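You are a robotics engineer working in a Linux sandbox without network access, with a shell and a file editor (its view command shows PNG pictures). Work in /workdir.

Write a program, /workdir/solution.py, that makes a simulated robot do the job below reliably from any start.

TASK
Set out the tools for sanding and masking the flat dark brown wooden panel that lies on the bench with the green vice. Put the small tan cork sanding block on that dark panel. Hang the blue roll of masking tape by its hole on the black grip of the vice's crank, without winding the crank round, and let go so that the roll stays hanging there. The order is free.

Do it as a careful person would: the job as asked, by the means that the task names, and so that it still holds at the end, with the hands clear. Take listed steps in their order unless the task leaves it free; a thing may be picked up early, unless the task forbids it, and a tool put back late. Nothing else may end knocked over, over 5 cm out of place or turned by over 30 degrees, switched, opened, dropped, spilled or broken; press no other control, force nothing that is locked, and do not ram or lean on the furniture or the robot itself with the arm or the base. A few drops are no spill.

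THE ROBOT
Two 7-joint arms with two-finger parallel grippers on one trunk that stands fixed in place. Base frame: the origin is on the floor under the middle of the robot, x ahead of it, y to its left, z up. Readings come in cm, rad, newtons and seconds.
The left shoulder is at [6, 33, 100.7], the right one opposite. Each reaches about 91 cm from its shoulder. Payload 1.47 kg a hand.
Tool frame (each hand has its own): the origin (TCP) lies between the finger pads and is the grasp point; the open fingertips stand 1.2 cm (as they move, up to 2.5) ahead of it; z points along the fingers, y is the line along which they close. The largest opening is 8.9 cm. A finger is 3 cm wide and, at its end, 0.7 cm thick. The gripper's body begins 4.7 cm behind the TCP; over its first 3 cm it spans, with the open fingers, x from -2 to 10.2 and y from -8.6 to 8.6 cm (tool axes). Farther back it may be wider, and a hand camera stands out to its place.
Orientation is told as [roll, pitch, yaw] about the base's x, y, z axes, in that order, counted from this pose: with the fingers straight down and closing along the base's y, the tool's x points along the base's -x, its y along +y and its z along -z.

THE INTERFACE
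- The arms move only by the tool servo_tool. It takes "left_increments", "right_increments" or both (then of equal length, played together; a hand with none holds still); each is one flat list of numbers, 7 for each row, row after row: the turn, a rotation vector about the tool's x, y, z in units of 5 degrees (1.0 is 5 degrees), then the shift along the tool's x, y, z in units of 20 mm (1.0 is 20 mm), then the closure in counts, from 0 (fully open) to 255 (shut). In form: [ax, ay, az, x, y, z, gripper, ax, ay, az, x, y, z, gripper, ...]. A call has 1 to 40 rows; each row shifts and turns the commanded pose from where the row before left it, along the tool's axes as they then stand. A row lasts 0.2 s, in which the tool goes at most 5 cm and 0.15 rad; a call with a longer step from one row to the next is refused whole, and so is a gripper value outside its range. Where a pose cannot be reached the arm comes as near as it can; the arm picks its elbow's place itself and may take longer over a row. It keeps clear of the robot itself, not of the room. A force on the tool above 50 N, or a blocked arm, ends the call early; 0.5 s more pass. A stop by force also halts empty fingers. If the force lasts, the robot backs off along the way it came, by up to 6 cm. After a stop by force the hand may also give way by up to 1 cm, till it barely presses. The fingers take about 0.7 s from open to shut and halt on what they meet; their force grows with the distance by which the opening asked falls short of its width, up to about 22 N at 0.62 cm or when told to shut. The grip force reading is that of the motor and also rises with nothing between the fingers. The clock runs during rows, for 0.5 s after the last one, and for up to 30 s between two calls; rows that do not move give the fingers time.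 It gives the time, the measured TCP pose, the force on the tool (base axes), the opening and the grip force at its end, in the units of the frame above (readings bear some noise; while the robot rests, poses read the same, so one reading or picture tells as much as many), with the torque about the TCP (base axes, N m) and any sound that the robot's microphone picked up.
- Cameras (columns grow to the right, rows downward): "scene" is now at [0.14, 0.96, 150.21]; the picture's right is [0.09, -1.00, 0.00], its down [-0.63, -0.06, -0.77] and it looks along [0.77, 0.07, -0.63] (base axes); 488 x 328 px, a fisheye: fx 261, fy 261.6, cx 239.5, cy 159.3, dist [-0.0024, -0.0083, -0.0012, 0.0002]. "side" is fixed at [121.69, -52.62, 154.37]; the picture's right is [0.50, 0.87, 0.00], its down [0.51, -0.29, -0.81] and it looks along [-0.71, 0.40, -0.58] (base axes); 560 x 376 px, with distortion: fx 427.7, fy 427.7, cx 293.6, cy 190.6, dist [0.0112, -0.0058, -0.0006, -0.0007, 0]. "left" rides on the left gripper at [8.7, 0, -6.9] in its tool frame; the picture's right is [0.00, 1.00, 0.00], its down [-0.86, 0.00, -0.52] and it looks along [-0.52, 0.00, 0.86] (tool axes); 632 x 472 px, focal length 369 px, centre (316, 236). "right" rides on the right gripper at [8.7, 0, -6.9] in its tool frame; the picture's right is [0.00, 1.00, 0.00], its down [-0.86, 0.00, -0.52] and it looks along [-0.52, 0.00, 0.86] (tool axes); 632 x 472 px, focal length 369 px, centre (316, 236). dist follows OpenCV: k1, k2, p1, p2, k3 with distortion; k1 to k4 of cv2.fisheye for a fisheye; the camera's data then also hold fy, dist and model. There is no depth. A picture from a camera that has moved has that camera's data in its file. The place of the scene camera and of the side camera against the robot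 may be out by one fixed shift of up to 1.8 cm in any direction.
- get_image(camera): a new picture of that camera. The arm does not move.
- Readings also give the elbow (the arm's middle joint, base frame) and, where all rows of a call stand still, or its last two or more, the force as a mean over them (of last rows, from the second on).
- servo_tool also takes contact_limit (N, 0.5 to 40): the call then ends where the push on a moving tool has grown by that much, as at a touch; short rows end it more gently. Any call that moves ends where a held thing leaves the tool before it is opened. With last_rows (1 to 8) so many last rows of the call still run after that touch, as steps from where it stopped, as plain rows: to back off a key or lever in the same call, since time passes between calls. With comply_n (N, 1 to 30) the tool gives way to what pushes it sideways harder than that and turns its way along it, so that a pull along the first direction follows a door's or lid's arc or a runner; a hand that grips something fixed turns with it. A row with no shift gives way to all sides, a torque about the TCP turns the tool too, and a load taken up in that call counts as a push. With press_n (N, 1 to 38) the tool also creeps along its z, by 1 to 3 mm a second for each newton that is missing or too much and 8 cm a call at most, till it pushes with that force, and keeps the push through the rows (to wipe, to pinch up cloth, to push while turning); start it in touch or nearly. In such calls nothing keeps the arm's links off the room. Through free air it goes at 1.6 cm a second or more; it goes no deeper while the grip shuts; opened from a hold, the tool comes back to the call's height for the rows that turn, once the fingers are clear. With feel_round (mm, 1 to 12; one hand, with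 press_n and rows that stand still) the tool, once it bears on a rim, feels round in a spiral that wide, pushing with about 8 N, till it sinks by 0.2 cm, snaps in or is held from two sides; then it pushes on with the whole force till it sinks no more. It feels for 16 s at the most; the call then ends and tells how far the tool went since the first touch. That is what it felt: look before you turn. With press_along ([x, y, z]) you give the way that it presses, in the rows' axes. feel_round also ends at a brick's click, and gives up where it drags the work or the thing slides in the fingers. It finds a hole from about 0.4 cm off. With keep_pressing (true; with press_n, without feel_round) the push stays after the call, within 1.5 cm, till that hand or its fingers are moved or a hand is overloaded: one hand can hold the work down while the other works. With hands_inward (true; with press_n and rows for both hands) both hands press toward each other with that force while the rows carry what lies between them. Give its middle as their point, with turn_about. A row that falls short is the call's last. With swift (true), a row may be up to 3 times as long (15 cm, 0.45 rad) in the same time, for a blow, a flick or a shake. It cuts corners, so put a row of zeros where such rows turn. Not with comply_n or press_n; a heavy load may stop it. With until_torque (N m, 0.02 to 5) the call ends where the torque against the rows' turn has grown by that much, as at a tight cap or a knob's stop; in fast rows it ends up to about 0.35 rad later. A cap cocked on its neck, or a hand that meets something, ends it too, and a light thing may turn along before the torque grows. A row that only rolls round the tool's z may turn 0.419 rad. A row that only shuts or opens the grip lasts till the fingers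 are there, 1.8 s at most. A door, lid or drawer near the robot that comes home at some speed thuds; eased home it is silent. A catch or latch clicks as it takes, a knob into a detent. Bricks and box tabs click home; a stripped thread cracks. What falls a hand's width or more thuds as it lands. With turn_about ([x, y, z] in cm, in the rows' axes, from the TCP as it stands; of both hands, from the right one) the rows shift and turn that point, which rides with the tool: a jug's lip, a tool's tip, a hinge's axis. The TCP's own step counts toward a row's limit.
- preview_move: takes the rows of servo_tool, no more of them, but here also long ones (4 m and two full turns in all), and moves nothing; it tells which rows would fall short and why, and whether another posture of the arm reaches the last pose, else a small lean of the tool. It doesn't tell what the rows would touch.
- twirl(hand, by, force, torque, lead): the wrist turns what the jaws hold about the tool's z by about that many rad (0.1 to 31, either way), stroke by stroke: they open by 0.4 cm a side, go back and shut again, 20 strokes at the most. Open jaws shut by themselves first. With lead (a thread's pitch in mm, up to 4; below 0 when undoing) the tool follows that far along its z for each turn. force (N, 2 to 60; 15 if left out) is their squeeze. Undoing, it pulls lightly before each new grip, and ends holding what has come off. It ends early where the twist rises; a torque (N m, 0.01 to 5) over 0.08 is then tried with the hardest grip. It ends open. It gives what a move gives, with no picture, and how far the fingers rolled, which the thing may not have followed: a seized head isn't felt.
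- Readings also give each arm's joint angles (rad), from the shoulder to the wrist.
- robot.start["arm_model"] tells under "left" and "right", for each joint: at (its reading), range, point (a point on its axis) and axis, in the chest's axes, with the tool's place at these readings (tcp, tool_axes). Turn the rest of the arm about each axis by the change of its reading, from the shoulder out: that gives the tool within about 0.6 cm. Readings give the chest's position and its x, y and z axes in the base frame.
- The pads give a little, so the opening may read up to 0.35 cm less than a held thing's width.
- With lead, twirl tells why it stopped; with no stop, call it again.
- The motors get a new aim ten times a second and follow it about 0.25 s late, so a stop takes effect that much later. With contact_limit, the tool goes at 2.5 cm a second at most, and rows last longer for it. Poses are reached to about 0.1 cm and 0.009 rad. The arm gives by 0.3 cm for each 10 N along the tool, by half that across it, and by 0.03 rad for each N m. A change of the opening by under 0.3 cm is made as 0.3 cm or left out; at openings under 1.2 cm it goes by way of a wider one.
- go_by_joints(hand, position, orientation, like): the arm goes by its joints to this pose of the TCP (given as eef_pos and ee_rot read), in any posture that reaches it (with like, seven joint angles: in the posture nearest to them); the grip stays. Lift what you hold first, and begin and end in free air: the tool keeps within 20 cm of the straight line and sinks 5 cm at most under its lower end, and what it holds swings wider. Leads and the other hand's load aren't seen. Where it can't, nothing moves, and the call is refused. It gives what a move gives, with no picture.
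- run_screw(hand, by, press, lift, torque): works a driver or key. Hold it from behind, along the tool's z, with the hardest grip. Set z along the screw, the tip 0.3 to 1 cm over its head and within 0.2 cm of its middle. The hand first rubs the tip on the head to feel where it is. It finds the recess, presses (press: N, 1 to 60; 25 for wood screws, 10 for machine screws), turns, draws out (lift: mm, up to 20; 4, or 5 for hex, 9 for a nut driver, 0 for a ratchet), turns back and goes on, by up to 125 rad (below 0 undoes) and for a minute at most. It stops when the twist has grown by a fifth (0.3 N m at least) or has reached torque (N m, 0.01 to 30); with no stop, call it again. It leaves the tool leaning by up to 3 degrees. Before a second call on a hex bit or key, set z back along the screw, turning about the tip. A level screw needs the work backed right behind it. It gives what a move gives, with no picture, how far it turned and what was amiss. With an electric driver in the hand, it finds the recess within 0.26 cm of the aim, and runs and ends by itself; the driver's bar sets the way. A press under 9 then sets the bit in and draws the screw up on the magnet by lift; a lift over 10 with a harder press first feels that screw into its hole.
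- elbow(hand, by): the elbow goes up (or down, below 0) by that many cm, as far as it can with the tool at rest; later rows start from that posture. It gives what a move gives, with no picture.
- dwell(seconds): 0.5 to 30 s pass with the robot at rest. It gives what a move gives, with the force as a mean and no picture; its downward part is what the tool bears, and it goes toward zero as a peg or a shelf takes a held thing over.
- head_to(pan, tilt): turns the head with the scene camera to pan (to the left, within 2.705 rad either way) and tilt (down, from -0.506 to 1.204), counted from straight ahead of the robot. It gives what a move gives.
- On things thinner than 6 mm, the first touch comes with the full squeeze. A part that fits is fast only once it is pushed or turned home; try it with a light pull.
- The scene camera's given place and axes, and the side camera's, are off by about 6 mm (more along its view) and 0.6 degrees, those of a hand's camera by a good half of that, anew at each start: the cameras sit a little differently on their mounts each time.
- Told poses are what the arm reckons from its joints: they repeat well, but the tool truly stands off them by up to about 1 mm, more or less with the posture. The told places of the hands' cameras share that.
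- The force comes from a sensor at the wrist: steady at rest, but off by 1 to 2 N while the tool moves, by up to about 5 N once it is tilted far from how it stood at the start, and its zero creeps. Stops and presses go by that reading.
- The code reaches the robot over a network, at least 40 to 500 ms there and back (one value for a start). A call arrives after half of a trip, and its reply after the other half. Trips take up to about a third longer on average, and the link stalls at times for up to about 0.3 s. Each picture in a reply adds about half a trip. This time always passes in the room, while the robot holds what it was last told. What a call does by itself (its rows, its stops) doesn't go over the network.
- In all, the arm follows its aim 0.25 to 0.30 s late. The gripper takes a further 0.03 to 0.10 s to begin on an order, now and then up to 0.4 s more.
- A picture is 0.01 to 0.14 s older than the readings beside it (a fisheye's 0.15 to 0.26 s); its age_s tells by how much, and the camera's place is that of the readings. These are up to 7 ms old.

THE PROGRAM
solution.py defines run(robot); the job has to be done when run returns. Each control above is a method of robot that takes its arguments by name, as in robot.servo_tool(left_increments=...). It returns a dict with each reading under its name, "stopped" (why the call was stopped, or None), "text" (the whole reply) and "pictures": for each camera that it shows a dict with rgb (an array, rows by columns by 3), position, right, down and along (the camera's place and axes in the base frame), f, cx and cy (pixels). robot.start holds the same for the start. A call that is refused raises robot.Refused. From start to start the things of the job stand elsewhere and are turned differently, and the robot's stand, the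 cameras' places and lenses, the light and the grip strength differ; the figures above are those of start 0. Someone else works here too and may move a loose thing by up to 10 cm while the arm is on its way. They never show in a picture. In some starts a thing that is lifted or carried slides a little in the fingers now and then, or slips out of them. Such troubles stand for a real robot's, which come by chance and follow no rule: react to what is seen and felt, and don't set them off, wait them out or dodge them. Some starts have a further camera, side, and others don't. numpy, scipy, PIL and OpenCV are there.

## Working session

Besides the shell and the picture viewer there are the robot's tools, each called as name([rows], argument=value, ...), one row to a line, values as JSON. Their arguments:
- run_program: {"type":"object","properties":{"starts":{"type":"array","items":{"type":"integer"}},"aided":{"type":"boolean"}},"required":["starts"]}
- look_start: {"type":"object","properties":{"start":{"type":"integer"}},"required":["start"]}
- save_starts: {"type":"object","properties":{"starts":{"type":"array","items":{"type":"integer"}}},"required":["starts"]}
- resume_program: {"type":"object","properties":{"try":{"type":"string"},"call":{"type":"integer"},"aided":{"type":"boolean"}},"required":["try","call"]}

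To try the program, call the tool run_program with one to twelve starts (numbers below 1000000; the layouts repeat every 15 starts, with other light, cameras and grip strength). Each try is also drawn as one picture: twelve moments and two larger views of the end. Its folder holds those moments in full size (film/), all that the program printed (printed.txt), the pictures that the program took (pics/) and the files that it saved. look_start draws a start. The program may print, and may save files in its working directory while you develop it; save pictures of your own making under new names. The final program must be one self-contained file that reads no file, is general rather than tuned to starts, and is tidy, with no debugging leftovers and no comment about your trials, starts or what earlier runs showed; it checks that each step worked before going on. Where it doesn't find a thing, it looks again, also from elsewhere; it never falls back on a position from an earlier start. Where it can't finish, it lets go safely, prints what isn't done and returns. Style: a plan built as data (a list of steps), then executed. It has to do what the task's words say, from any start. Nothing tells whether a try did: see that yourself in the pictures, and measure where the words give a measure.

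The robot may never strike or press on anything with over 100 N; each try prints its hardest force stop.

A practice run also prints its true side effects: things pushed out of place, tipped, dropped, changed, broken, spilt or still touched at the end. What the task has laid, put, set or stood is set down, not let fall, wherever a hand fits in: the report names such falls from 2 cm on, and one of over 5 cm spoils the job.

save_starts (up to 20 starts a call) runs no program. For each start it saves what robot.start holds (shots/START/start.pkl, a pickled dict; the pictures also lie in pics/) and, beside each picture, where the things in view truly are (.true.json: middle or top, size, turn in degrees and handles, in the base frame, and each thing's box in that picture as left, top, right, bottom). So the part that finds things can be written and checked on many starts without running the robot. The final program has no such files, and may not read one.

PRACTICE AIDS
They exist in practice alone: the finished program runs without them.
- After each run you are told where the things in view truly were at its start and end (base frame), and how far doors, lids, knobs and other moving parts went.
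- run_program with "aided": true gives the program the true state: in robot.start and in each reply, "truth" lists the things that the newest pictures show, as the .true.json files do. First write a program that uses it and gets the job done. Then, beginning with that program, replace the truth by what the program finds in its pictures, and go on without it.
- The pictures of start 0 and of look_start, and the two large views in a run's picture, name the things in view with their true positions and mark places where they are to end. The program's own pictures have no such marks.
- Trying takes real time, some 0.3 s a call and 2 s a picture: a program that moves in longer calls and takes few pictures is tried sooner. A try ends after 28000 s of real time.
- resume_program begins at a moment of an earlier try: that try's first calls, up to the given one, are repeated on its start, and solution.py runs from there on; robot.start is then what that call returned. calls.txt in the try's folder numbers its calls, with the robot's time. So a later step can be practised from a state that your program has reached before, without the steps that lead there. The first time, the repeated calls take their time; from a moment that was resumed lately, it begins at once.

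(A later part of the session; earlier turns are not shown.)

```bash
cd /workdir && cat p3_job.py
```

```text
# ---------------------------------------------------------------- choosing grasps and places

Grasp = namedtuple("Grasp", "cost hand opening hold")
Handling = namedtuple("Handling", "grasps width release")


def hand_at(pinch, yaw, lean, lowest, width):
    """The hand whose pads, shut to this width, hold the point pinch and reach down to the height lowest."""
    axes = leaning(yaw, lean)
    height = lowest + fingertip(width) * np.cos(lean) + 1.5 * abs(np.sin(lean))
    return Pose(at_height(pinch - 0.8 * axes[:, 2], height), axes)


def block_grasps(block):
    """Across the block's width: from either end, off its middle, slanted to it, leaning, or by its upper part."""
    foot, width = block.p[2] - BLOCK_SIZE[2] / 2, BLOCK_SIZE[1]
    fits = [(OPEN, 0), (OPEN, -0.14), (OPEN, 0.14), (OPEN, -0.28), (OPEN, 0.28), (7.4, 0)]
    for end, (opening, slant), offset, lean, high in product(
            (block.yaw, block.yaw + np.pi), fits, (0, -1.5, 1.5, -3, 3, 4), np.arange(8) * 0.135, (0, 1.3)):
        pinch = block.p - offset * heading(end)
        hand = hand_at(pinch, end + slant, lean, foot + 0.5 + high, width)
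        held = level(pinch + offset * heading(end + slant), end + slant)
        cost = 2 * lean + 0.15 * offset ** 2 + 8 * abs(slant) + 0.8 * (OPEN - opening) + 2.5 * high
        yield Grasp(cost, hand, opening, hand.inverse().times(held))


def roll_grasps(roll):
    """By the roll's wall, with the hole to the left of the fingers."""
    foot, wall = roll.p[2] - ROLL_WIDTH / 2, (ROLL_RADIUS + ROLL_HOLE) / 2
    for yaw, opening, lean in product(np.arange(36) * np.pi / 18, (4.6, 3.4), np.arange(8) * 0.13):
        hand = hand_at(roll.p - wall * heading(yaw + np.pi / 2), yaw, lean, foot + 0.3, 2.0)
        yield Grasp(6 * lean + (4.6 - opening), hand, opening, hand.inverse().times(level(roll.p, yaw)))


HANDLING = {"block": Handling(block_grasps, BLOCK_SIZE[1], OPEN), "roll": Handling(roll_grasps, 1.95, 4.0)}


def strain(arm, hands, body, obstacles, blocked):
    """What speaks against each of these poses of the hand: little room, a long reach, a twisted wrist, a past block."""
    hands = stacked(hands)
    stretch = arm.stretch(hands)
    twist = np.abs(wrap(yaw_of(hands.R[:, :, 1].T) + np.pi / 2 - yaw_of((hands.p - arm.shoulder).T)))
    cost = np.where((stretch <= REACH) & (twist < 2.5), 0.6 * twist + 0.5 * np.maximum(stretch - REACH + 2, 0), np.inf)
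    usable = np.isfinite(cost)
    room = obstacles.room(arm, Pose(hands.p[usable], hands.R[usable]), body)
    cost[usable] += 2 * np.maximum(1.8 - room, 0) + 8 * np.maximum(0.3 - room, 0)
    for hand in blocked:
        apart = np.linalg.norm(hands.p - hand.p, axis=1) + 5 * np.linalg.norm(hands.R - hand.R, axis=(1, 2))
        cost += 10 * ramp(apart, 5.0, 0.0)
    return cost


def panel_margin(panel, block):
    """How far the block's outline stays inside the panel's."""
    return np.min(PANEL_SIZE[:2] / 2 - np.abs(panel.local(block.points(corners(BLOCK_SIZE)))[:, :2]))


def panel_spots(panel):
    """Poses of the block on the panel, each with a cost."""
    height = (PANEL_SIZE[2] + BLOCK_SIZE[2]) / 2
    for x, y, yaw in product((0, -2.5, 2.5, -5, 5), (0, -1.5, 1.5, -3, 3), np.arange(24) * np.pi / 12):
        spot = panel.times(level([x, y, height], yaw))
        margin = panel_margin(panel, spot)
        if margin > 0.9:
            yield 0.3 * np.hypot(x, y) + 1.5 * max(2.0 - margin, 0), spot


# Where the roll's middle goes, counted from the grip's: towards the vice, to the left and up.
BESIDE_GRIP = np.array([-8.0, -7.5, -1.1])
BEFORE_GRIP = np.array([-7.5, -0.2, -1.1])
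ROUND_GRIP = np.array([-0.3, -0.2, -1.1])
ON_GRIP = np.array([-0.7, 0.0, GRIP_RADIUS - ROLL_HOLE])


def roll_tilt(hold):
    """The turn about the closing line between the held roll's axis and the fingers."""
    return np.arctan2(hold.R[0, 2], -hold.R[2, 2])


# ---------------------------------------------------------------- the job

class Job:
    """What the robot knows of the bench, and what it holds."""

    FREE_AIR = BENCH_Z + 26
    DETOUR = 14.0
    SWEEP = [(0.0, 70), (-0.5, 70), (-1.0, 70), (-0.7, 50), (-0.1, 50), (-0.3, 90), (-0.8, 90), (-1.4, 65)]

    def __init__(self, robot):
        self.robot = robot
        self.right, self.left = Arm(robot, "right"), Arm(robot, "left")
        self.arm = self.left
        self.map = BenchMap()
        self.things = {}
        self.rough_grip = None
        self.held, self.hold = None, None
        self.hanging = False
        self.blocked = []
        ahead = 75 * heading(yaw_of(self.left.pose.p + self.right.pose.p))
        self.sweep_start = min(self.right.bearing(ahead) + 0.5, 0.85)

    # Getting about.

    def obstacles(self, floor, without=None):
        return self.map.obstacles({name: pose for name, pose in self.things.items() if name != without}, floor)

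    def travel(self, goal):
        body = hand_balls(self.arm.opening)
        if self.held:
            body = np.vstack([body, balls(self.hold.points(SHAPES[self.held].hulls[0]))])
        self.arm.move(*route(self.arm, goal, body, self.obstacles(-np.inf)))

    def rise(self, least=FREE_AIR + 2):
        hand = self.arm.pose
        if hand.p[2] < least:
            self.travel(self.arm.within_reach(Pose(at_height(hand.p, least + 3), hand.R)))

    def fly(self, goal):
        """Takes the empty hand to a pose above the bench; in free air by the joints, which eases the posture."""
        if self.held:
            raise Trouble(f"the hand still holds the {self.held}")
        if goal.p[2] > self.FREE_AIR:
            with suppress(FellShort):
                self.rise()
        if not (min(goal.p[2], self.arm.pose.p[2]) > self.FREE_AIR and self.arm.swing(goal)):
            self.travel(goal)

    def use(self, arm):
        if arm is not self.arm:
            self.fly(self.arm.rest)
            self.arm = arm

    # Looking.

    def floor_under(self, name, place):
        """The height on which the thing lies at this place: that of the bench or of the panel."""
        if name == "panel" or "panel" not in self.things:
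            return BENCH_Z
        inside = np.all(np.abs(self.things["panel"].local(place)[:2]) < PANEL_SIZE[:2] / 2 - 0.3)
        return BENCH_Z + PANEL_SIZE[2] * inside

    def find(self, view, name, near, within):
        floor = self.floor_under(name, near)
        pose = find_lying(view, name, near, within, floor)
        if pose is not None and self.floor_under(name, pose.p) != floor:
            pose = find_lying(view, name, pose.p, 4, self.floor_under(name, pose.p))
        return pose

    def find_again(self, view, name):
        """A known thing's pose: by its outline if that still fits where it was, else from a search round that place."""
        last = self.things[name]
        height = self.floor_under(name, last.p) + LYING[name].height / 2
        fit = fit_lying(view, name, level(at_height(last.p, height), last.yaw), 0.75)
        return self.find(view, name, last.p, 12) if fit is None else fit.pose

    def survey(self, target, distance, lean=0.65, sought=None):
        """Looks at a place from above, brings the map up to date and returns the names of the things seen.

        The sought thing is forgotten if it does not show.
        """
        self.fly(self.arm.viewpoint(at_height(target, BENCH_Z), distance, lean=lean))
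        if self.arm.opening < OPEN - 0.1:
            self.arm.grip(OPEN)
        view, seen = self.arm.look(), []
        for name in [name for name in LYING if not (name == "roll" and self.hanging)]:
            pose = self.find_again(view, name) if name in self.things else None
            if pose is None and (name == sought or name not in self.things):
                self.things.pop(name, None)
                pose = self.find(view, name, target, 45)
            if pose is not None:
                self.things[name] = pose
                seen.append(name)
        if self.rough_grip is None:
            self.rough_grip = find_vice(view)
        self.map.add(view, self.things)
        return seen

    def search(self, words, found):
        """Sweeps the right hand's camera over all that the arm can reach until found() holds."""
        for swing, radius in self.SWEEP:
            if found():
                return
            self.use(self.right)
            self.survey(self.right.shoulder + radius * heading(self.sweep_start + swing), 54, 0.8)
        if not found():
            raise Missing(f"the {words} is nowhere to be seen")

    def measure_hold(self):
        """Finds how the held thing now lies in the fingers."""
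        if abs(self.arm.opening - HANDLING[self.held].width) > 0.6:
            raise Trouble(f"the {self.held} does not lie square in the fingers")
        hand, view, slack = self.arm.pose, self.arm.look(), [1.5, 0.2, 0.8, 0, 0.15, 0.1]
        fit = max((fit_outline(view, SHAPES[self.held], hand.times(self.hold), slack, spans)
                   for spans in ((0.6, 0.4, 0.3), (2.5, 1.5, 1.0, 0.6, 0.4, 0.3))), key=lambda fit: fit.support)
        if fit.support < 0.5:
            raise Trouble(f"the {self.held} does not show where the fingers should have it")
        self.hold = hand.inverse().times(fit.pose)

    # Choosing.

    def best_place(self, arm, name, hold, spots, obstacles):
        """The cost and the hand's pose for the best of these spots."""
        hands = [spot.times(hold.inverse()) for _, spot in spots]
        body = np.vstack([hand_balls(HANDLING[name].width, HANDLING[name].release),
                          balls(hold.points(SHAPES[name].hulls[0]))])
        costs = np.array([cost for cost, _ in spots]) + strain(arm, hands, body, obstacles, self.blocked)
        return costs.min(), hands[costs.argmin()]

    def best_grasp(self, name, arms):
        """The arm and the grasp that serve best for taking the thing and for what is to be done with it."""
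        thing, handling = self.things[name], HANDLING[name]
        grasps = list(handling.grasps(thing))
        obstacles = self.obstacles(self.floor_under(name, thing.p), without=name)
        options = []
        for arm, opening in product(arms, {grasp.opening for grasp in grasps}):
            some = [grasp for grasp in grasps if grasp.opening == opening]
            costs = strain(arm, [g.hand for g in some], hand_balls(opening, handling.width), obstacles, self.blocked)
            gripped = np.array([g.hand.times(g.hold).points(SHAPES[name].hulls[0]) for g in some])
            costs += 5 * np.maximum(0.8 - obstacles.distance(gripped).min(1), 0) + 3 * (arm is self.left)
            options += [(cost + grasp.cost, arm, grasp) for cost, grasp in zip(costs, some)]
        spots = list(panel_spots(self.things["panel"])) if name == "block" else None
        above_panel = self.obstacles(BENCH_Z + PANEL_SIZE[2], without=name)
        best, least, later = None, np.inf, {}
        for cost, arm, grasp in sorted(options, key=lambda option: option[0]):
            if cost >= least:
                break
            key = (arm.side, *grasp.hold.p.round(1))
            if key not in later and name == "block":
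                later[key] = min(self.best_place(arm, name, grasp.hold, spots, above_panel)[0], self.DETOUR)
            elif key not in later:
                later[key] = 0 if self.can_hang(arm, grasp.hold) else self.DETOUR
            if cost + later[key] < least:
                best, least = (arm, grasp), cost + later[key]
        if best is None:
            raise Trouble(f"the {name} lies out of reach")
        return best

    def can_hang(self, arm, hold):
        return arm is self.right and abs(roll_tilt(hold)) < 0.33

    def hand_at_grip(self, place, dip=0.0):
        """The hand that holds the roll at this place by the grip: upright, or with the fingers dipped."""
        grip = self.things["grip"]
        axes = leaning(grip.yaw, np.pi / 2 - dip + np.clip(roll_tilt(self.hold), -0.3, 0.15))
        return Pose(grip.points(place) - axes @ self.hold.p, axes)

    # Putting down.

    def set_down(self, spots, floor):
        """Carries the held thing to the best of these spots, lowers it till it touches, and lets go.

        The last stretch is made by feel from higher than the thing is tall, as it may slide down in the fingers.
        """
        arm, name = self.arm, self.held
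        hover = LYING[name].height + 0.7
        obstacles = self.obstacles(floor)
        for _ in range(2):
            cost, planned = self.best_place(arm, name, self.hold, spots, obstacles)
            if cost > self.DETOUR + 4:
                raise Trouble(f"this hold leaves no way to put the {name} there")
            spot = planned.times(self.hold)
            self.travel(arm.within_reach(planned.raised(hover)))
            self.measure_hold()
            hand = spot.times(self.hold.inverse())
            if arm.stretch(hand) < REACH + 0.5 and hand.gap(planned)[1] < 0.1:
                break
        hand = arm.within_reach(hand)
        arm.move(arm.within_reach(hand.raised(hover)))
        beyond = floor - BENCH_Z + 1.0
        if (arm.feel(hand.raised(-beyond), 4.0, beyond + 0.6, 0.3) or 0) > beyond + 1.0:
            self.measure_hold()
            if arm.pose.times(self.hold).p[2] > spot.p[2] + 0.7:
                self.blocked.append(hand)
                raise Trouble(f"something is in the way under the {name}")
        self.let_go()

    def still_holds(self):
        if self.held and self.arm.grip(0) < 0.8:
            self.things[self.held], self.held = level(self.arm.pose.times(self.hold).p, 0), None
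        return self.held is not None

    def let_go(self):
        name = self.held
        self.things[name] = self.arm.pose.times(self.hold)
        self.held = None
        if self.arm.grip(HANDLING[name].release) < HANDLING[name].width + 0.8:
            raise Trouble("the fingers do not open")

    def bench_spots(self):
        """Free poses of the held thing on the bench; they cost least close by and where the right arm works well."""
        here, obstacles = self.arm.pose.p, self.obstacles(BENCH_Z)
        places = Grid(here, 45, 3.0).points(BENCH_Z + LYING[self.held].height / 2).reshape(-1, 3)
        room = obstacles.distance(places)
        if "grip" in self.things:
            room = np.minimum(room, self.things["grip"].local(places)[:, 0] - BENCH_EDGE - 1)
        return [(0.04 * np.linalg.norm(place - here) + 0.3 * max(np.linalg.norm(place - self.right.shoulder) - 66, 0)
                 + 0.3 * max(9 - gap, 0) + abs(np.sin(twist)), level(place, self.right.bearing(place) + twist))
                for place, gap in zip(places, room) if gap > 5.5 for twist in np.arange(12) * np.pi / 6]

    def set_aside(self):
        self.set_down(self.bench_spots(), BENCH_Z)

    def set_aside_by_touch(self):
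        """For a hold that cannot be seen: lowers the thing from well above a free place till it touches."""
        _, hand = self.best_place(self.arm, self.held, self.hold, self.bench_spots(), self.obstacles(BENCH_Z))
        self.travel(self.arm.within_reach(hand.raised(6)))
        self.arm.feel(self.arm.within_reach(hand.raised(-2)), 4.0, 2.6, 0.3)
        self.let_go()

    def recover(self):
        """Leaves the hand empty and above the things; what it still holds is set down on the bench."""
        arm = self.arm
        for put_down in (self.set_aside, self.set_aside_by_touch, self.set_aside_by_touch):
            try:
                if self.still_holds():
                    put_down()
                if arm.pose.p[2] < BENCH_Z + 8:
                    arm.move(arm.within_reach(arm.pose.raised(8)))
                return
            except (Trouble, self.robot.Refused) as trouble:
                print(f"While making safe: {trouble}")


# ---------------------------------------------------------------- the steps

def make_room(job):
    """Takes both hands up and the left arm out of the way."""
    for arm in (job.right, job.left):
        job.arm = arm
        job.rise(job.FREE_AIR + 5)
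    job.use(job.right)


def measure_grip(job):
    """Finds the vice, and then its crank's grip from close by."""
    if "grip" in job.things:
        return
    job.search("vice", lambda: job.rough_grip is not None)
    job.use(job.right)
    guess = job.rough_grip
    for aside, lean in [(0, 0.85), (0, 0.9), (0.4, 0.7), (0, 0.9), (-0.3, 0.95), (0, 1.05)]:
        distance = 35 if guess is job.rough_grip else 27
        job.fly(job.arm.viewpoint(guess.points([4, 0, 0]), distance, guess.yaw + aside, lean))
        grip = find_grip(job.arm.look(), guess)
        if grip is not None:
            distance, angle = grip.gap(guess)
            if guess is not job.rough_grip and distance < 0.7 and angle < 0.1:
                job.things["grip"] = grip
                return
            guess = grip
    job.rough_grip = None
    raise Trouble("the crank's grip is not to be made out")


def locate(job, name, arm=None):
    """Looks at a thing from above, where it was last seen or else wherever it shows.  Returns all that was seen."""
    for _ in range(3):
        job.search(name, lambda: name in job.things)
        job.use(arm or job.right)
        last = job.things[name]
        seen = job.survey(last.p, 42, sought=name)
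        if name in seen and np.linalg.norm(job.things[name].p - last.p) < 12:
            return seen
    raise Trouble(f"the {name} does not show from close by")


def choose_arm(job, name):
    arm, _ = job.best_grasp(name, [job.right, job.left])
    if arm is not job.arm:
        locate(job, name, arm)


def pick_up(job, name):
    """Comes down on the thing, checking on the way that it still lies there, grips it and lifts it a little."""
    arm, grasp = job.best_grasp(name, [job.arm])
    thing, hand = job.things[name], grasp.hand
    arm.grip(grasp.opening)
    for go, height in ((job.travel, 10.0), (arm.move, 3.8)):
        go(arm.within_reach(hand.raised(height)))
        seen = job.find_again(arm.look(), name)
        if seen is None:
            raise Trouble(f"the {name} is no longer there")
        seen = job.things[name] = level(seen.p, thing.yaw + wrap(seen.yaw - thing.yaw, np.pi))
        if np.linalg.norm((seen.p - thing.p)[:2]) > 1.2 or seen.gap(thing)[1] > 0.1:
            raise Trouble(f"the {name} has moved")
        thing, hand = seen, seen.times(thing.inverse()).times(hand)
    arm.move(arm.within_reach(hand.raised(3.5)))
    short = arm.feel(hand, 4.0, 0.5)
    if short is not None:
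        if short > 0.8:
            job.blocked.append(hand)
            raise Trouble(f"the hand met something on its way down to the {name}")
        arm.move(arm.pose.raised(0.3))
    if abs(arm.grip(0) - HANDLING[name].width) > 1.0:
        arm.grip(grasp.opening)
        raise Trouble(f"the fingers missed the {name}")
    job.held, job.hold = name, arm.pose.inverse().times(hand).times(grasp.hold)
    del job.things[name]
    hand, hold = arm.pose, job.hold
    arm.move(arm.within_reach(hand.raised(2.5)), speed=0.5)
    job.measure_hold()
    if hand.times(job.hold).p[2] < hand.times(hold).p[2] - 1.0:
        arm.feel(hand, 4.0, 3.0, 0.3)
        job.let_go()
        raise Trouble(f"the {name} slid down in the fingers")


def lay_on_panel(job):
    job.set_down(list(panel_spots(job.things["panel"])), BENCH_Z + PANEL_SIZE[2])


def check_on_panel(job):
    if "panel" not in locate(job, "block"):
        locate(job, "panel")
    if panel_margin(job.things["panel"], job.things["block"]) < 0.3:
        raise Trouble("the block does not lie wholly on the panel")


def carry_to_grip(job):
    """Brings the roll upright before the grip, and lines its hole up with it."""
    if not job.can_hang(job.arm, job.hold):
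        raise Trouble("this hold does not serve for hanging the roll")
    job.travel(job.hand_at_grip(BESIDE_GRIP, 0.7))
    job.arm.raise_elbow()
    job.arm.move(job.hand_at_grip(BEFORE_GRIP))
    job.measure_hold()
    job.arm.move(job.hand_at_grip(BEFORE_GRIP))


def hang_on_grip(job):
    """Passes the roll's hole over the grip, lowers the roll till the grip bears it, lets go and draws back."""
    arm, inward = job.arm, job.things["grip"].R[:, 0]
    try:
        short = arm.feel(job.hand_at_grip(ROUND_GRIP), 4.0)
        if short is not None and short > 0.8:
            raise Trouble("the roll met something before it was on the grip")
        job.measure_hold()
        place = ON_GRIP - [0 if short is None else short + 0.2, 0, 1.0]
        short = arm.feel(job.hand_at_grip(place), 3.0, 1.4, 0.1)
        if short is None or short > 2.0:
            raise Trouble("the grip does not bear the roll where it should")
        job.let_go()
    except Trouble:
        if job.still_holds():
            before = job.hand_at_grip(BEFORE_GRIP)
            arm.move(Pose(at_height(arm.pose.p, before.p[2]), arm.pose.R), before, speed=0.4)
            raise
        arm.grip(HANDLING["roll"].release)
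    arm.move(Pose(arm.pose.p - 8.5 * inward, arm.pose.R), speed=0.4)


def check_hanging(job):
    """Looks for the roll round the grip, from where the hand is and then from above."""
    grip = job.things["grip"]
    expected = Pose(grip.points([0, 0, GRIP_RADIUS - ROLL_HOLE]), leaning(grip.yaw, np.pi / 2))
    job.robot.dwell(seconds=1.5)
    for viewpoint in (None, job.arm.viewpoint(grip.p, 26, grip.yaw + 0.4, 1.0)):
        if viewpoint is not None:
            job.travel(viewpoint)
        fit = fit_outline(job.arm.look(), SHAPES["roll"], expected, [0.5, 0.5, 2, 0.15, 0.15, 0], (2.5, 1.5, 0.8, 0.4))
        off = np.abs(expected.local(fit.pose.p))
        if fit.seen > 0.4 and fit.support > 0.55 and max(off[:2]) < 1.2 and off[2] < GRIP_LENGTH / 2 - 0.5:
            job.things["roll"], job.hanging = fit.pose, True
            return
    raise Trouble("the roll does not hang on the grip")


def clear_hands(job):
    job.fly(job.arm.rest)


# ---------------------------------------------------------------- the plan

Goal = namedtuple("Goal", "words tries otherwise", defaults=[None])
Step = namedtuple("Step", "goal action arguments", defaults=[()])

READY = Goal("get ready and find the vice", 2)
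BLOCK_ON_PANEL = Goal("put the cork block on the dark panel", 14)
ROLL_ON_GRIP = Goal("hang the roll of tape on the crank's grip", 14)
BLOCK_STAYS = Goal("see that the block still lies on the panel", 2, otherwise=BLOCK_ON_PANEL)
HANDS_CLEAR = Goal("take the hands clear", 2)

PLAN = [
    Step(READY, make_room),
    Step(READY, measure_grip),
    Step(BLOCK_ON_PANEL, locate, ["panel"]),
    Step(BLOCK_ON_PANEL, locate, ["block"]),
    Step(BLOCK_ON_PANEL, choose_arm, ["block"]),
    Step(BLOCK_ON_PANEL, pick_up, ["block"]),
    Step(BLOCK_ON_PANEL, lay_on_panel),
    Step(BLOCK_ON_PANEL, check_on_panel),
    Step(ROLL_ON_GRIP, measure_grip),
    Step(ROLL_ON_GRIP, locate, ["roll"]),
    Step(ROLL_ON_GRIP, choose_arm, ["roll"]),
    Step(ROLL_ON_GRIP, pick_up, ["roll"]),
    Step(ROLL_ON_GRIP, carry_to_grip),
    Step(ROLL_ON_GRIP, hang_on_grip),
    Step(ROLL_ON_GRIP, check_hanging),
    Step(BLOCK_STAYS, check_on_panel),
    Step(HANDS_CLEAR, clear_hands),
]


def pursue(job, goal):
    """Takes a goal's steps in turn; where one fails, makes safe and begins them again.  Tells whether all worked."""
    for _ in range(goal.tries):
        try:
            for step in PLAN:
                if step.goal is goal:
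                    step.action(job, *step.arguments)
            return True
        except (Trouble, job.robot.Refused) as trouble:
            print(f"While trying to {goal.words}: {trouble}")
            job.recover()
            if isinstance(trouble, Missing):
                break
    return goal.otherwise is not None and pursue(job, goal.otherwise)


def run(robot):
    job, done = Job(robot), {}
    for goal in dict.fromkeys(step.goal for step in PLAN):
        done[goal.otherwise or goal] = pursue(job, goal)
    for goal, worked in done.items():
        print(("Done: " if worked else "NOT DONE: ") + goal.words)
```

```bash
cd /workdir && cat p2_arm.py; cat mk.sh; cat o.sh
```

```text
# ---------------------------------------------------------------- moving

class Arm:
    """One arm with its gripper and its camera."""

    def __init__(self, robot, side):
        self.robot, self.side, self.reading = robot, side, robot.start
        chest = Pose(np.array(robot.start["chest position"]), np.array(robot.start["chest axes"]).T)
        self.shoulder = chest.points(robot.start["arm_model"][side]["point"][1])
        self.outward = 1 if side == "left" else -1
        self.closure = 0.0
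        self.bench_colours = np.zeros((0, 3))
        self.camera_errors = []

    @property
    def pose(self):
        axes = Rotation.from_euler("xyz", self.reading[self.side + "_ee_rot"]).as_matrix() @ STRAIGHT_DOWN
        return Pose(np.array(self.reading[self.side + "_eef_pos"]), axes)

    @property
    def opening(self):
        return self.reading[self.side + "_width"]

    @property
    def rest(self):
        """A pose high up and out of the other arm's way."""
        yaw = 0.55 * self.outward
        return Pose(at_height(self.shoulder + 36 * heading(yaw), BENCH_Z + 40), leaning(yaw, 0.3))

    def bearing(self, place):
        return yaw_of(place - self.shoulder)

    def wrist(self, places, fingers):
        """The wrist's middle for places of the TCP and directions of the fingers."""
        back = places - WRIST_BACK * fingers
        inward = self.shoulder - back
        inward = inward - np.sum(inward * fingers, -1, keepdims=True) * fingers
        return back + WRIST_OFFSET * inward / np.linalg.norm(inward, axis=-1, keepdims=True)

    def stretch(self, hand):
        return np.linalg.norm(self.wrist(hand.p, hand.R[..., 2]) - self.shoulder, axis=-1)

    def within_reach(self, hand):
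        """The pose, drawn level towards the shoulder as far as need be."""
        places = hand.p - np.arange(0, 30, 0.25)[:, None] * heading(self.bearing(hand.p))
        return Pose(places[np.argmax(self.stretch(Pose(places, hand.R)) <= REACH)], hand.R)

    def viewpoint(self, target, distance, yaw=None, lean=0.65):
        """The pose nearest to this lean from which the camera looks at the target."""
        for lean in np.arange(lean, 1.3, 0.05):
            axes = leaning(self.bearing(target) if yaw is None else yaw, lean)
            hand = Pose(target - axes @ (distance * CAMERA_ALONG + CAMERA_PLACE), axes)
            if self.stretch(hand) < REACH - 2:
                break
        return self.within_reach(hand)

    def rows(self, path, speed):
        """Rows for servo_tool that ease along a path of poses."""
        path = [self.pose, *path]
        gaps = np.array([a.gap(b) for a, b in zip(path, path[1:])])
        way = np.r_[0, np.cumsum(np.max(gaps / [3.0, 0.1], 1) + 1e-6)]
        time = np.linspace(0, 1, int(1.4 * way[-1] / speed) + 3)
        marks = np.interp((0.3 * time + 0.7 * time ** 2 * (3 - 2 * time)) * way[-1], way, np.arange(len(path)))
        legs = np.minimum(marks.astype(int), len(path) - 2)
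        stops = [path[leg].towards(path[leg + 1], mark - leg) for leg, mark in zip(legs, marks)]
        steps = [a.inverse().times(b) for a, b in zip(stops, stops[1:])]
        return np.array([[*np.degrees(turn_of(step.R)) / 5, *step.p / 2, self.closure] for step in steps])

    def servo(self, rows, **options):
        for part in np.array_split(rows, -(-len(rows) // 40)):
            self.reading = self.robot.servo_tool(**{self.side + "_increments": part.ravel().tolist()}, **options)
            if self.reading["stopped"]:
                break

    def move(self, *path, speed=1.0, touch=None):
        """Moves through these poses.  With touch (N) it tells whether a contact ended the move."""
        self.servo(self.rows(path, speed), **({"contact_limit": touch} if touch else {}))
        if self.reading["stopped"]:
            if touch and "force" in self.reading["stopped"]:
                return True
            raise Trouble(self.reading["stopped"])
        distance, angle = self.pose.gap(path[-1])
        if distance > 0.8 or angle > 0.06:
            raise FellShort(f"the {self.side} arm fell short of its aim")
        return False

    def feel(self, goal, touch, expected=0.0, speed=1.0):
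        """Moves towards the goal until something is felt, and tells how far from it that was (None if nothing was).

        The force reading is unsteady on the move, so a touch farther out than expected counts only when it recurs.
        """
        short = np.inf
        for _ in range(6):
            if not self.move(goal, speed=speed, touch=touch):
                return None
            before, short = short, self.pose.gap(goal)[0]
            if short < expected or before - short < 0.3:
                break
            speed = 0.15
        return short

    def swing(self, hand):
        """Goes by the joints to a pose in free air, with the elbow up.  Tells whether the robot found a way."""
        posture = [-self.outward * self.bearing(hand.p), 0.0, 0.0, 1.5, 0.0, 1.0, 0.0]
        orientation = Rotation.from_matrix(hand.R @ STRAIGHT_DOWN).as_euler("xyz")
        try:
            self.reading = self.robot.go_by_joints(hand=self.side, position=hand.p.tolist(),
                                                   orientation=orientation.tolist(), like=[float(q) for q in posture])
        except self.robot.Refused:
            return False
        if self.reading["stopped"]:
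            raise Trouble(self.reading["stopped"])
        return True

    def raise_elbow(self):
        with suppress(self.robot.Refused):
            self.reading = self.robot.elbow(hand=self.side, by=20)

    def grip(self, opening):
        """Drives the fingers to this opening and returns the one that they reach."""
        self.closure = float(np.interp(opening, [0, 1.89, 3.68, 5.4, 7.2, OPEN], [255, 200, 150, 100, 50, 0]))
        self.servo([[0.0] * 6 + [self.closure]])
        return self.opening

    def look(self):
        """A new view.  Where the open fingers show well, they tell how the camera truly sits on the hand."""
        picture, hand = self.robot.get_image(camera=self.side)["pictures"][self.side], self.pose
        if hand.p[2] > BENCH_Z + 20:
            self.bench_colours = np.vstack([self.bench_colours, bench_samples(picture["rgb"])])
        view = View(picture, self.bench_colours)
        if self.opening > OPEN - 0.1:
            fit = fit_outline(view, OPEN_FINGERS, hand, [0.5, 0.5, 0.5, 0, 0, 0], (1.0, 0.6, 0.3, 0.15, 0.1))
            if fit.support > 0.72:
                self.camera_errors.append(hand.local(fit.pose.p))
        if self.camera_errors:
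            view.camera = Pose(view.camera.p - hand.R @ np.median(self.camera_errors, 0), view.camera.R)
        view.maps["clear"][view.covered_by(finger_parts(self.opening), hand, 10 if self.camera_errors else 20)] = 0
        return view


class BenchMap:
    """How high the things on the bench stand, judged by their colour and their width as seen from above."""

    KINDS = [("other", 4.5, 1.5), ("dark", 18.0, 8.5), ("bright", 7.5, 8.5)]
    UNSEEN = 7.6

    def __init__(self):
        self.grid = Grid([45, -25], 90, 0.5)
        self.heights = np.full(self.grid.size, self.UNSEEN)

    def add(self, view, things):
        """Enters what the view shows beside these known things.  An upright thing shows at its foot and at its top."""
        clear, known = view.maps["clear"] > 0.5, np.zeros(view.size, bool)
        for name, pose in things.items():
            if name == "grip":
                clear &= ~view.covered_by(VICE.hulls, pose, 4)
            else:
                known |= view.covered_by(SHAPES[name].hulls, pose, 5)
        feet, heights = self.grid.points(BENCH_Z), np.zeros(self.grid.size)
        something = (np.maximum.reduce([view.maps[colour] for colour, _, _ in self.KINDS]) > 0.5) & ~known
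        hollow = np.ones((int(7 * view.focal / (view.camera.p[2] - BENCH_Z)) | 1,) * 2, np.uint8)
        for colour, height, width in self.KINDS:
            filled = cv2.morphologyEx(np.uint8((view.maps[colour] > 0.5) & something & clear), cv2.MORPH_CLOSE, hollow)
            free = ~((filled > 0) & something) & clear
            taken = np.maximum(view.sample(free, feet), view.sample(free, feet + height * UP)) < 0.5
            heights[self.wider(~self.wider(~self.wider(taken, 1.0), 2.0), width)] = height
        steep = np.linalg.norm(self.grid.xy - view.camera.p[:2], axis=-1) < view.camera.p[2] - BENCH_Z
        seen = steep & (cv2.erode(view.sample(clear, feet), np.ones((5, 5), np.uint8)) > 0.99)
        self.heights[seen] = heights[seen]

    def wider(self, cells, width):
        """Those of the cells that belong to a patch of at least this width."""
        kernel = np.ones((int(width / self.grid.cell) | 1,) * 2, np.uint8)
        return cv2.morphologyEx(np.uint8(cells), cv2.MORPH_OPEN, kernel) > 0

    def obstacles(self, things, floor):
        """All that stands higher than floor, with these known things."""
        tall = self.wider(self.heights > self.UNSEEN, 4.0)
        heights = np.where(tall, self.heights, np.minimum(self.heights, self.UNSEEN))
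        if "grip" in things:
            heights[things["grip"].local(self.grid.points(BENCH_Z))[..., 0] < BENCH_EDGE] = 0
        for name, pose in things.items():
            for hull in (VICE if name == "grip" else SHAPES[name]).hulls:
                points = pose.points(hull)
                heights[convex_mask(self.grid.size, [self.grid.index(points)[:, ::-1]])] = points[:, 2].max() - BENCH_Z
        return Obstacles(self.grid, BENCH_Z + heights, floor)


class Obstacles:
    """Upright obstacles: for each of their tops, a map of the level distance (below 0 inside)."""

    def __init__(self, grid, tops, floor):
        self.grid, self.layers = grid, []
        for top in np.unique(tops[tops > floor + 0.1]):
            outside, inside = (cv2.distanceTransform(np.uint8(mask), cv2.DIST_L2, 5)
                               for mask in (tops != top, tops == top))
            self.layers.append((top, (outside - inside - 0.5 * np.sign(outside - inside)) * grid.cell))

    def distance(self, points):
        cells = np.clip(np.rint(self.grid.index(points)), 0, self.grid.size[0] - 1).astype(int)
        nearest = np.full(cells.shape[:-1], 99.0)
        for top, distances in self.layers:
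            beside, above = distances[cells[..., 0], cells[..., 1]], points[..., 2] - top
            outside = np.hypot(np.maximum(beside, 0), np.maximum(above, 0))
            nearest = np.minimum(nearest, outside + np.minimum(np.maximum(beside, above), 0))
        return nearest

    def room(self, arm, hands, body):
        """For stacked poses of the hand: the least gap that these balls and the arm leave, also to the robot itself."""
        points = hands.p[:, None] + body[:, :3] @ np.swapaxes(hands.R, 1, 2)
        wrist = arm.wrist(hands.p, hands.R[..., 2])[:, None]
        forearm = wrist + np.array([[0], [0.15], [0.3]]) * (arm.shoulder + 15 * UP - wrist)
        return np.minimum.reduce([(self.distance(points) - body[:, 3]).min(1), self.distance(forearm).min(1) - 5.5,
                                  np.linalg.norm(wrist[:, 0, :2] - TRUNK, axis=1) - TRUNK_RADIUS,
                                  arm.stretch(hands) - FOLDED])


def stacked(poses):
    return Pose(np.array([pose.p for pose in poses]), np.array([pose.R for pose in poses]))


def route(arm, goal, body, obstacles, gap=2.0):
    """A low path to the goal that keeps this gap.

    The hand turns by way of facing away from the shoulder, and rather before it leans far, which spares the wrist.
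    """
    start, shares, lifts = arm.pose, np.linspace(0, 1, 19), np.arange(0, 24, 1.5)
    (yaw0, lean0), (yaw1, lean1) = yaw_and_lean(start.R), yaw_and_lean(goal.R)
    bearing = arm.bearing((start.p + goal.p) / 2)
    yaw0, yaw1 = (bearing + wrap(arm.bearing(p) - bearing) + wrap(yaw - arm.bearing(p))
                  for yaw, p in ((yaw0, start.p), (yaw1, goal.p)))
    across, leans_far = np.cross(UP, goal.p - start.p), lean1 - lean0 > 0.7
    gaps = np.full((len(shares), 1), gap)
    gaps[[0, 1, -2, -1], 0] = np.minimum(obstacles.room(arm, stacked([start, start, goal, goal]), body) - 0.1, gap)
    best, least = None, np.inf
    for bow, early, late in product((0, 0.12, -0.12, 0.25, -0.25, 0.4, -0.4), (1, 2), (1, 2.5)):
        cost = 4 * abs(bow) + 0.5 * ((early > 1) != leans_far) + 0.5 * ((late > 1) != leans_far)
        if cost >= least:
            continue
        line = [Pose(start.p + s * (goal.p - start.p) + bow * np.sin(np.pi * s) * across,
                     leaning(yaw1 + (1 - s) ** early * (yaw0 - yaw1), lean0 + s ** late * (lean1 - lean0)))
                for s in shares]
        hands = stacked([arm.within_reach(hand.raised(lift)) for hand in line for lift in lifts])
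        fits = obstacles.room(arm, hands, body).reshape(len(line), -1) > gaps
        need = np.where(fits.any(1), lifts[fits.argmax(1)], lifts[-1])
        need = np.maximum.reduce([need, np.r_[need[1:], 0], np.r_[0, need[:-1]]])
        need = np.minimum(np.maximum.accumulate(need), np.maximum.accumulate(need[::-1])[::-1])
        if cost + need.mean() < least:
            best, least = [hand.raised(lift) for hand, lift in zip(line, need)], cost + need.mean()
    return [*map(arm.within_reach, best), goal]
cd /workdir; cat p0_head.py p1_vision.py p2_arm.py p3_job.py > core.py
if [ "$1" = final ]; then cp core.py solution.py; else cat core.py p9_debug.py > solution.py; fi
python -c "import solution" && wc -l core.py
grep -v '      fit' $1/out.txt | sed 's/stopped in //; s/  */ /g; s/(right hand): the force on the tool//' | cut -c1-${2:-210}
```

```bash
cd /workdir && python3 -c "
from PIL import Image
import glob
fs=['runs/031_start1027/pics/%s_right.png'%n for n in ['104','106','110','112','118','128']]+['runs/031_start1027/film/09_172s.png']
ims=[Image.open(f).convert('RGB').resize((632,472)) for f in fs]
W=Image.new('RGB',(632*3,472*3))
for i,m in enumerate(ims): W.paste(m,((i%3)*632,(i//3)*472))
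W.save('m1027.png')
"
```

```text
(no output)
```

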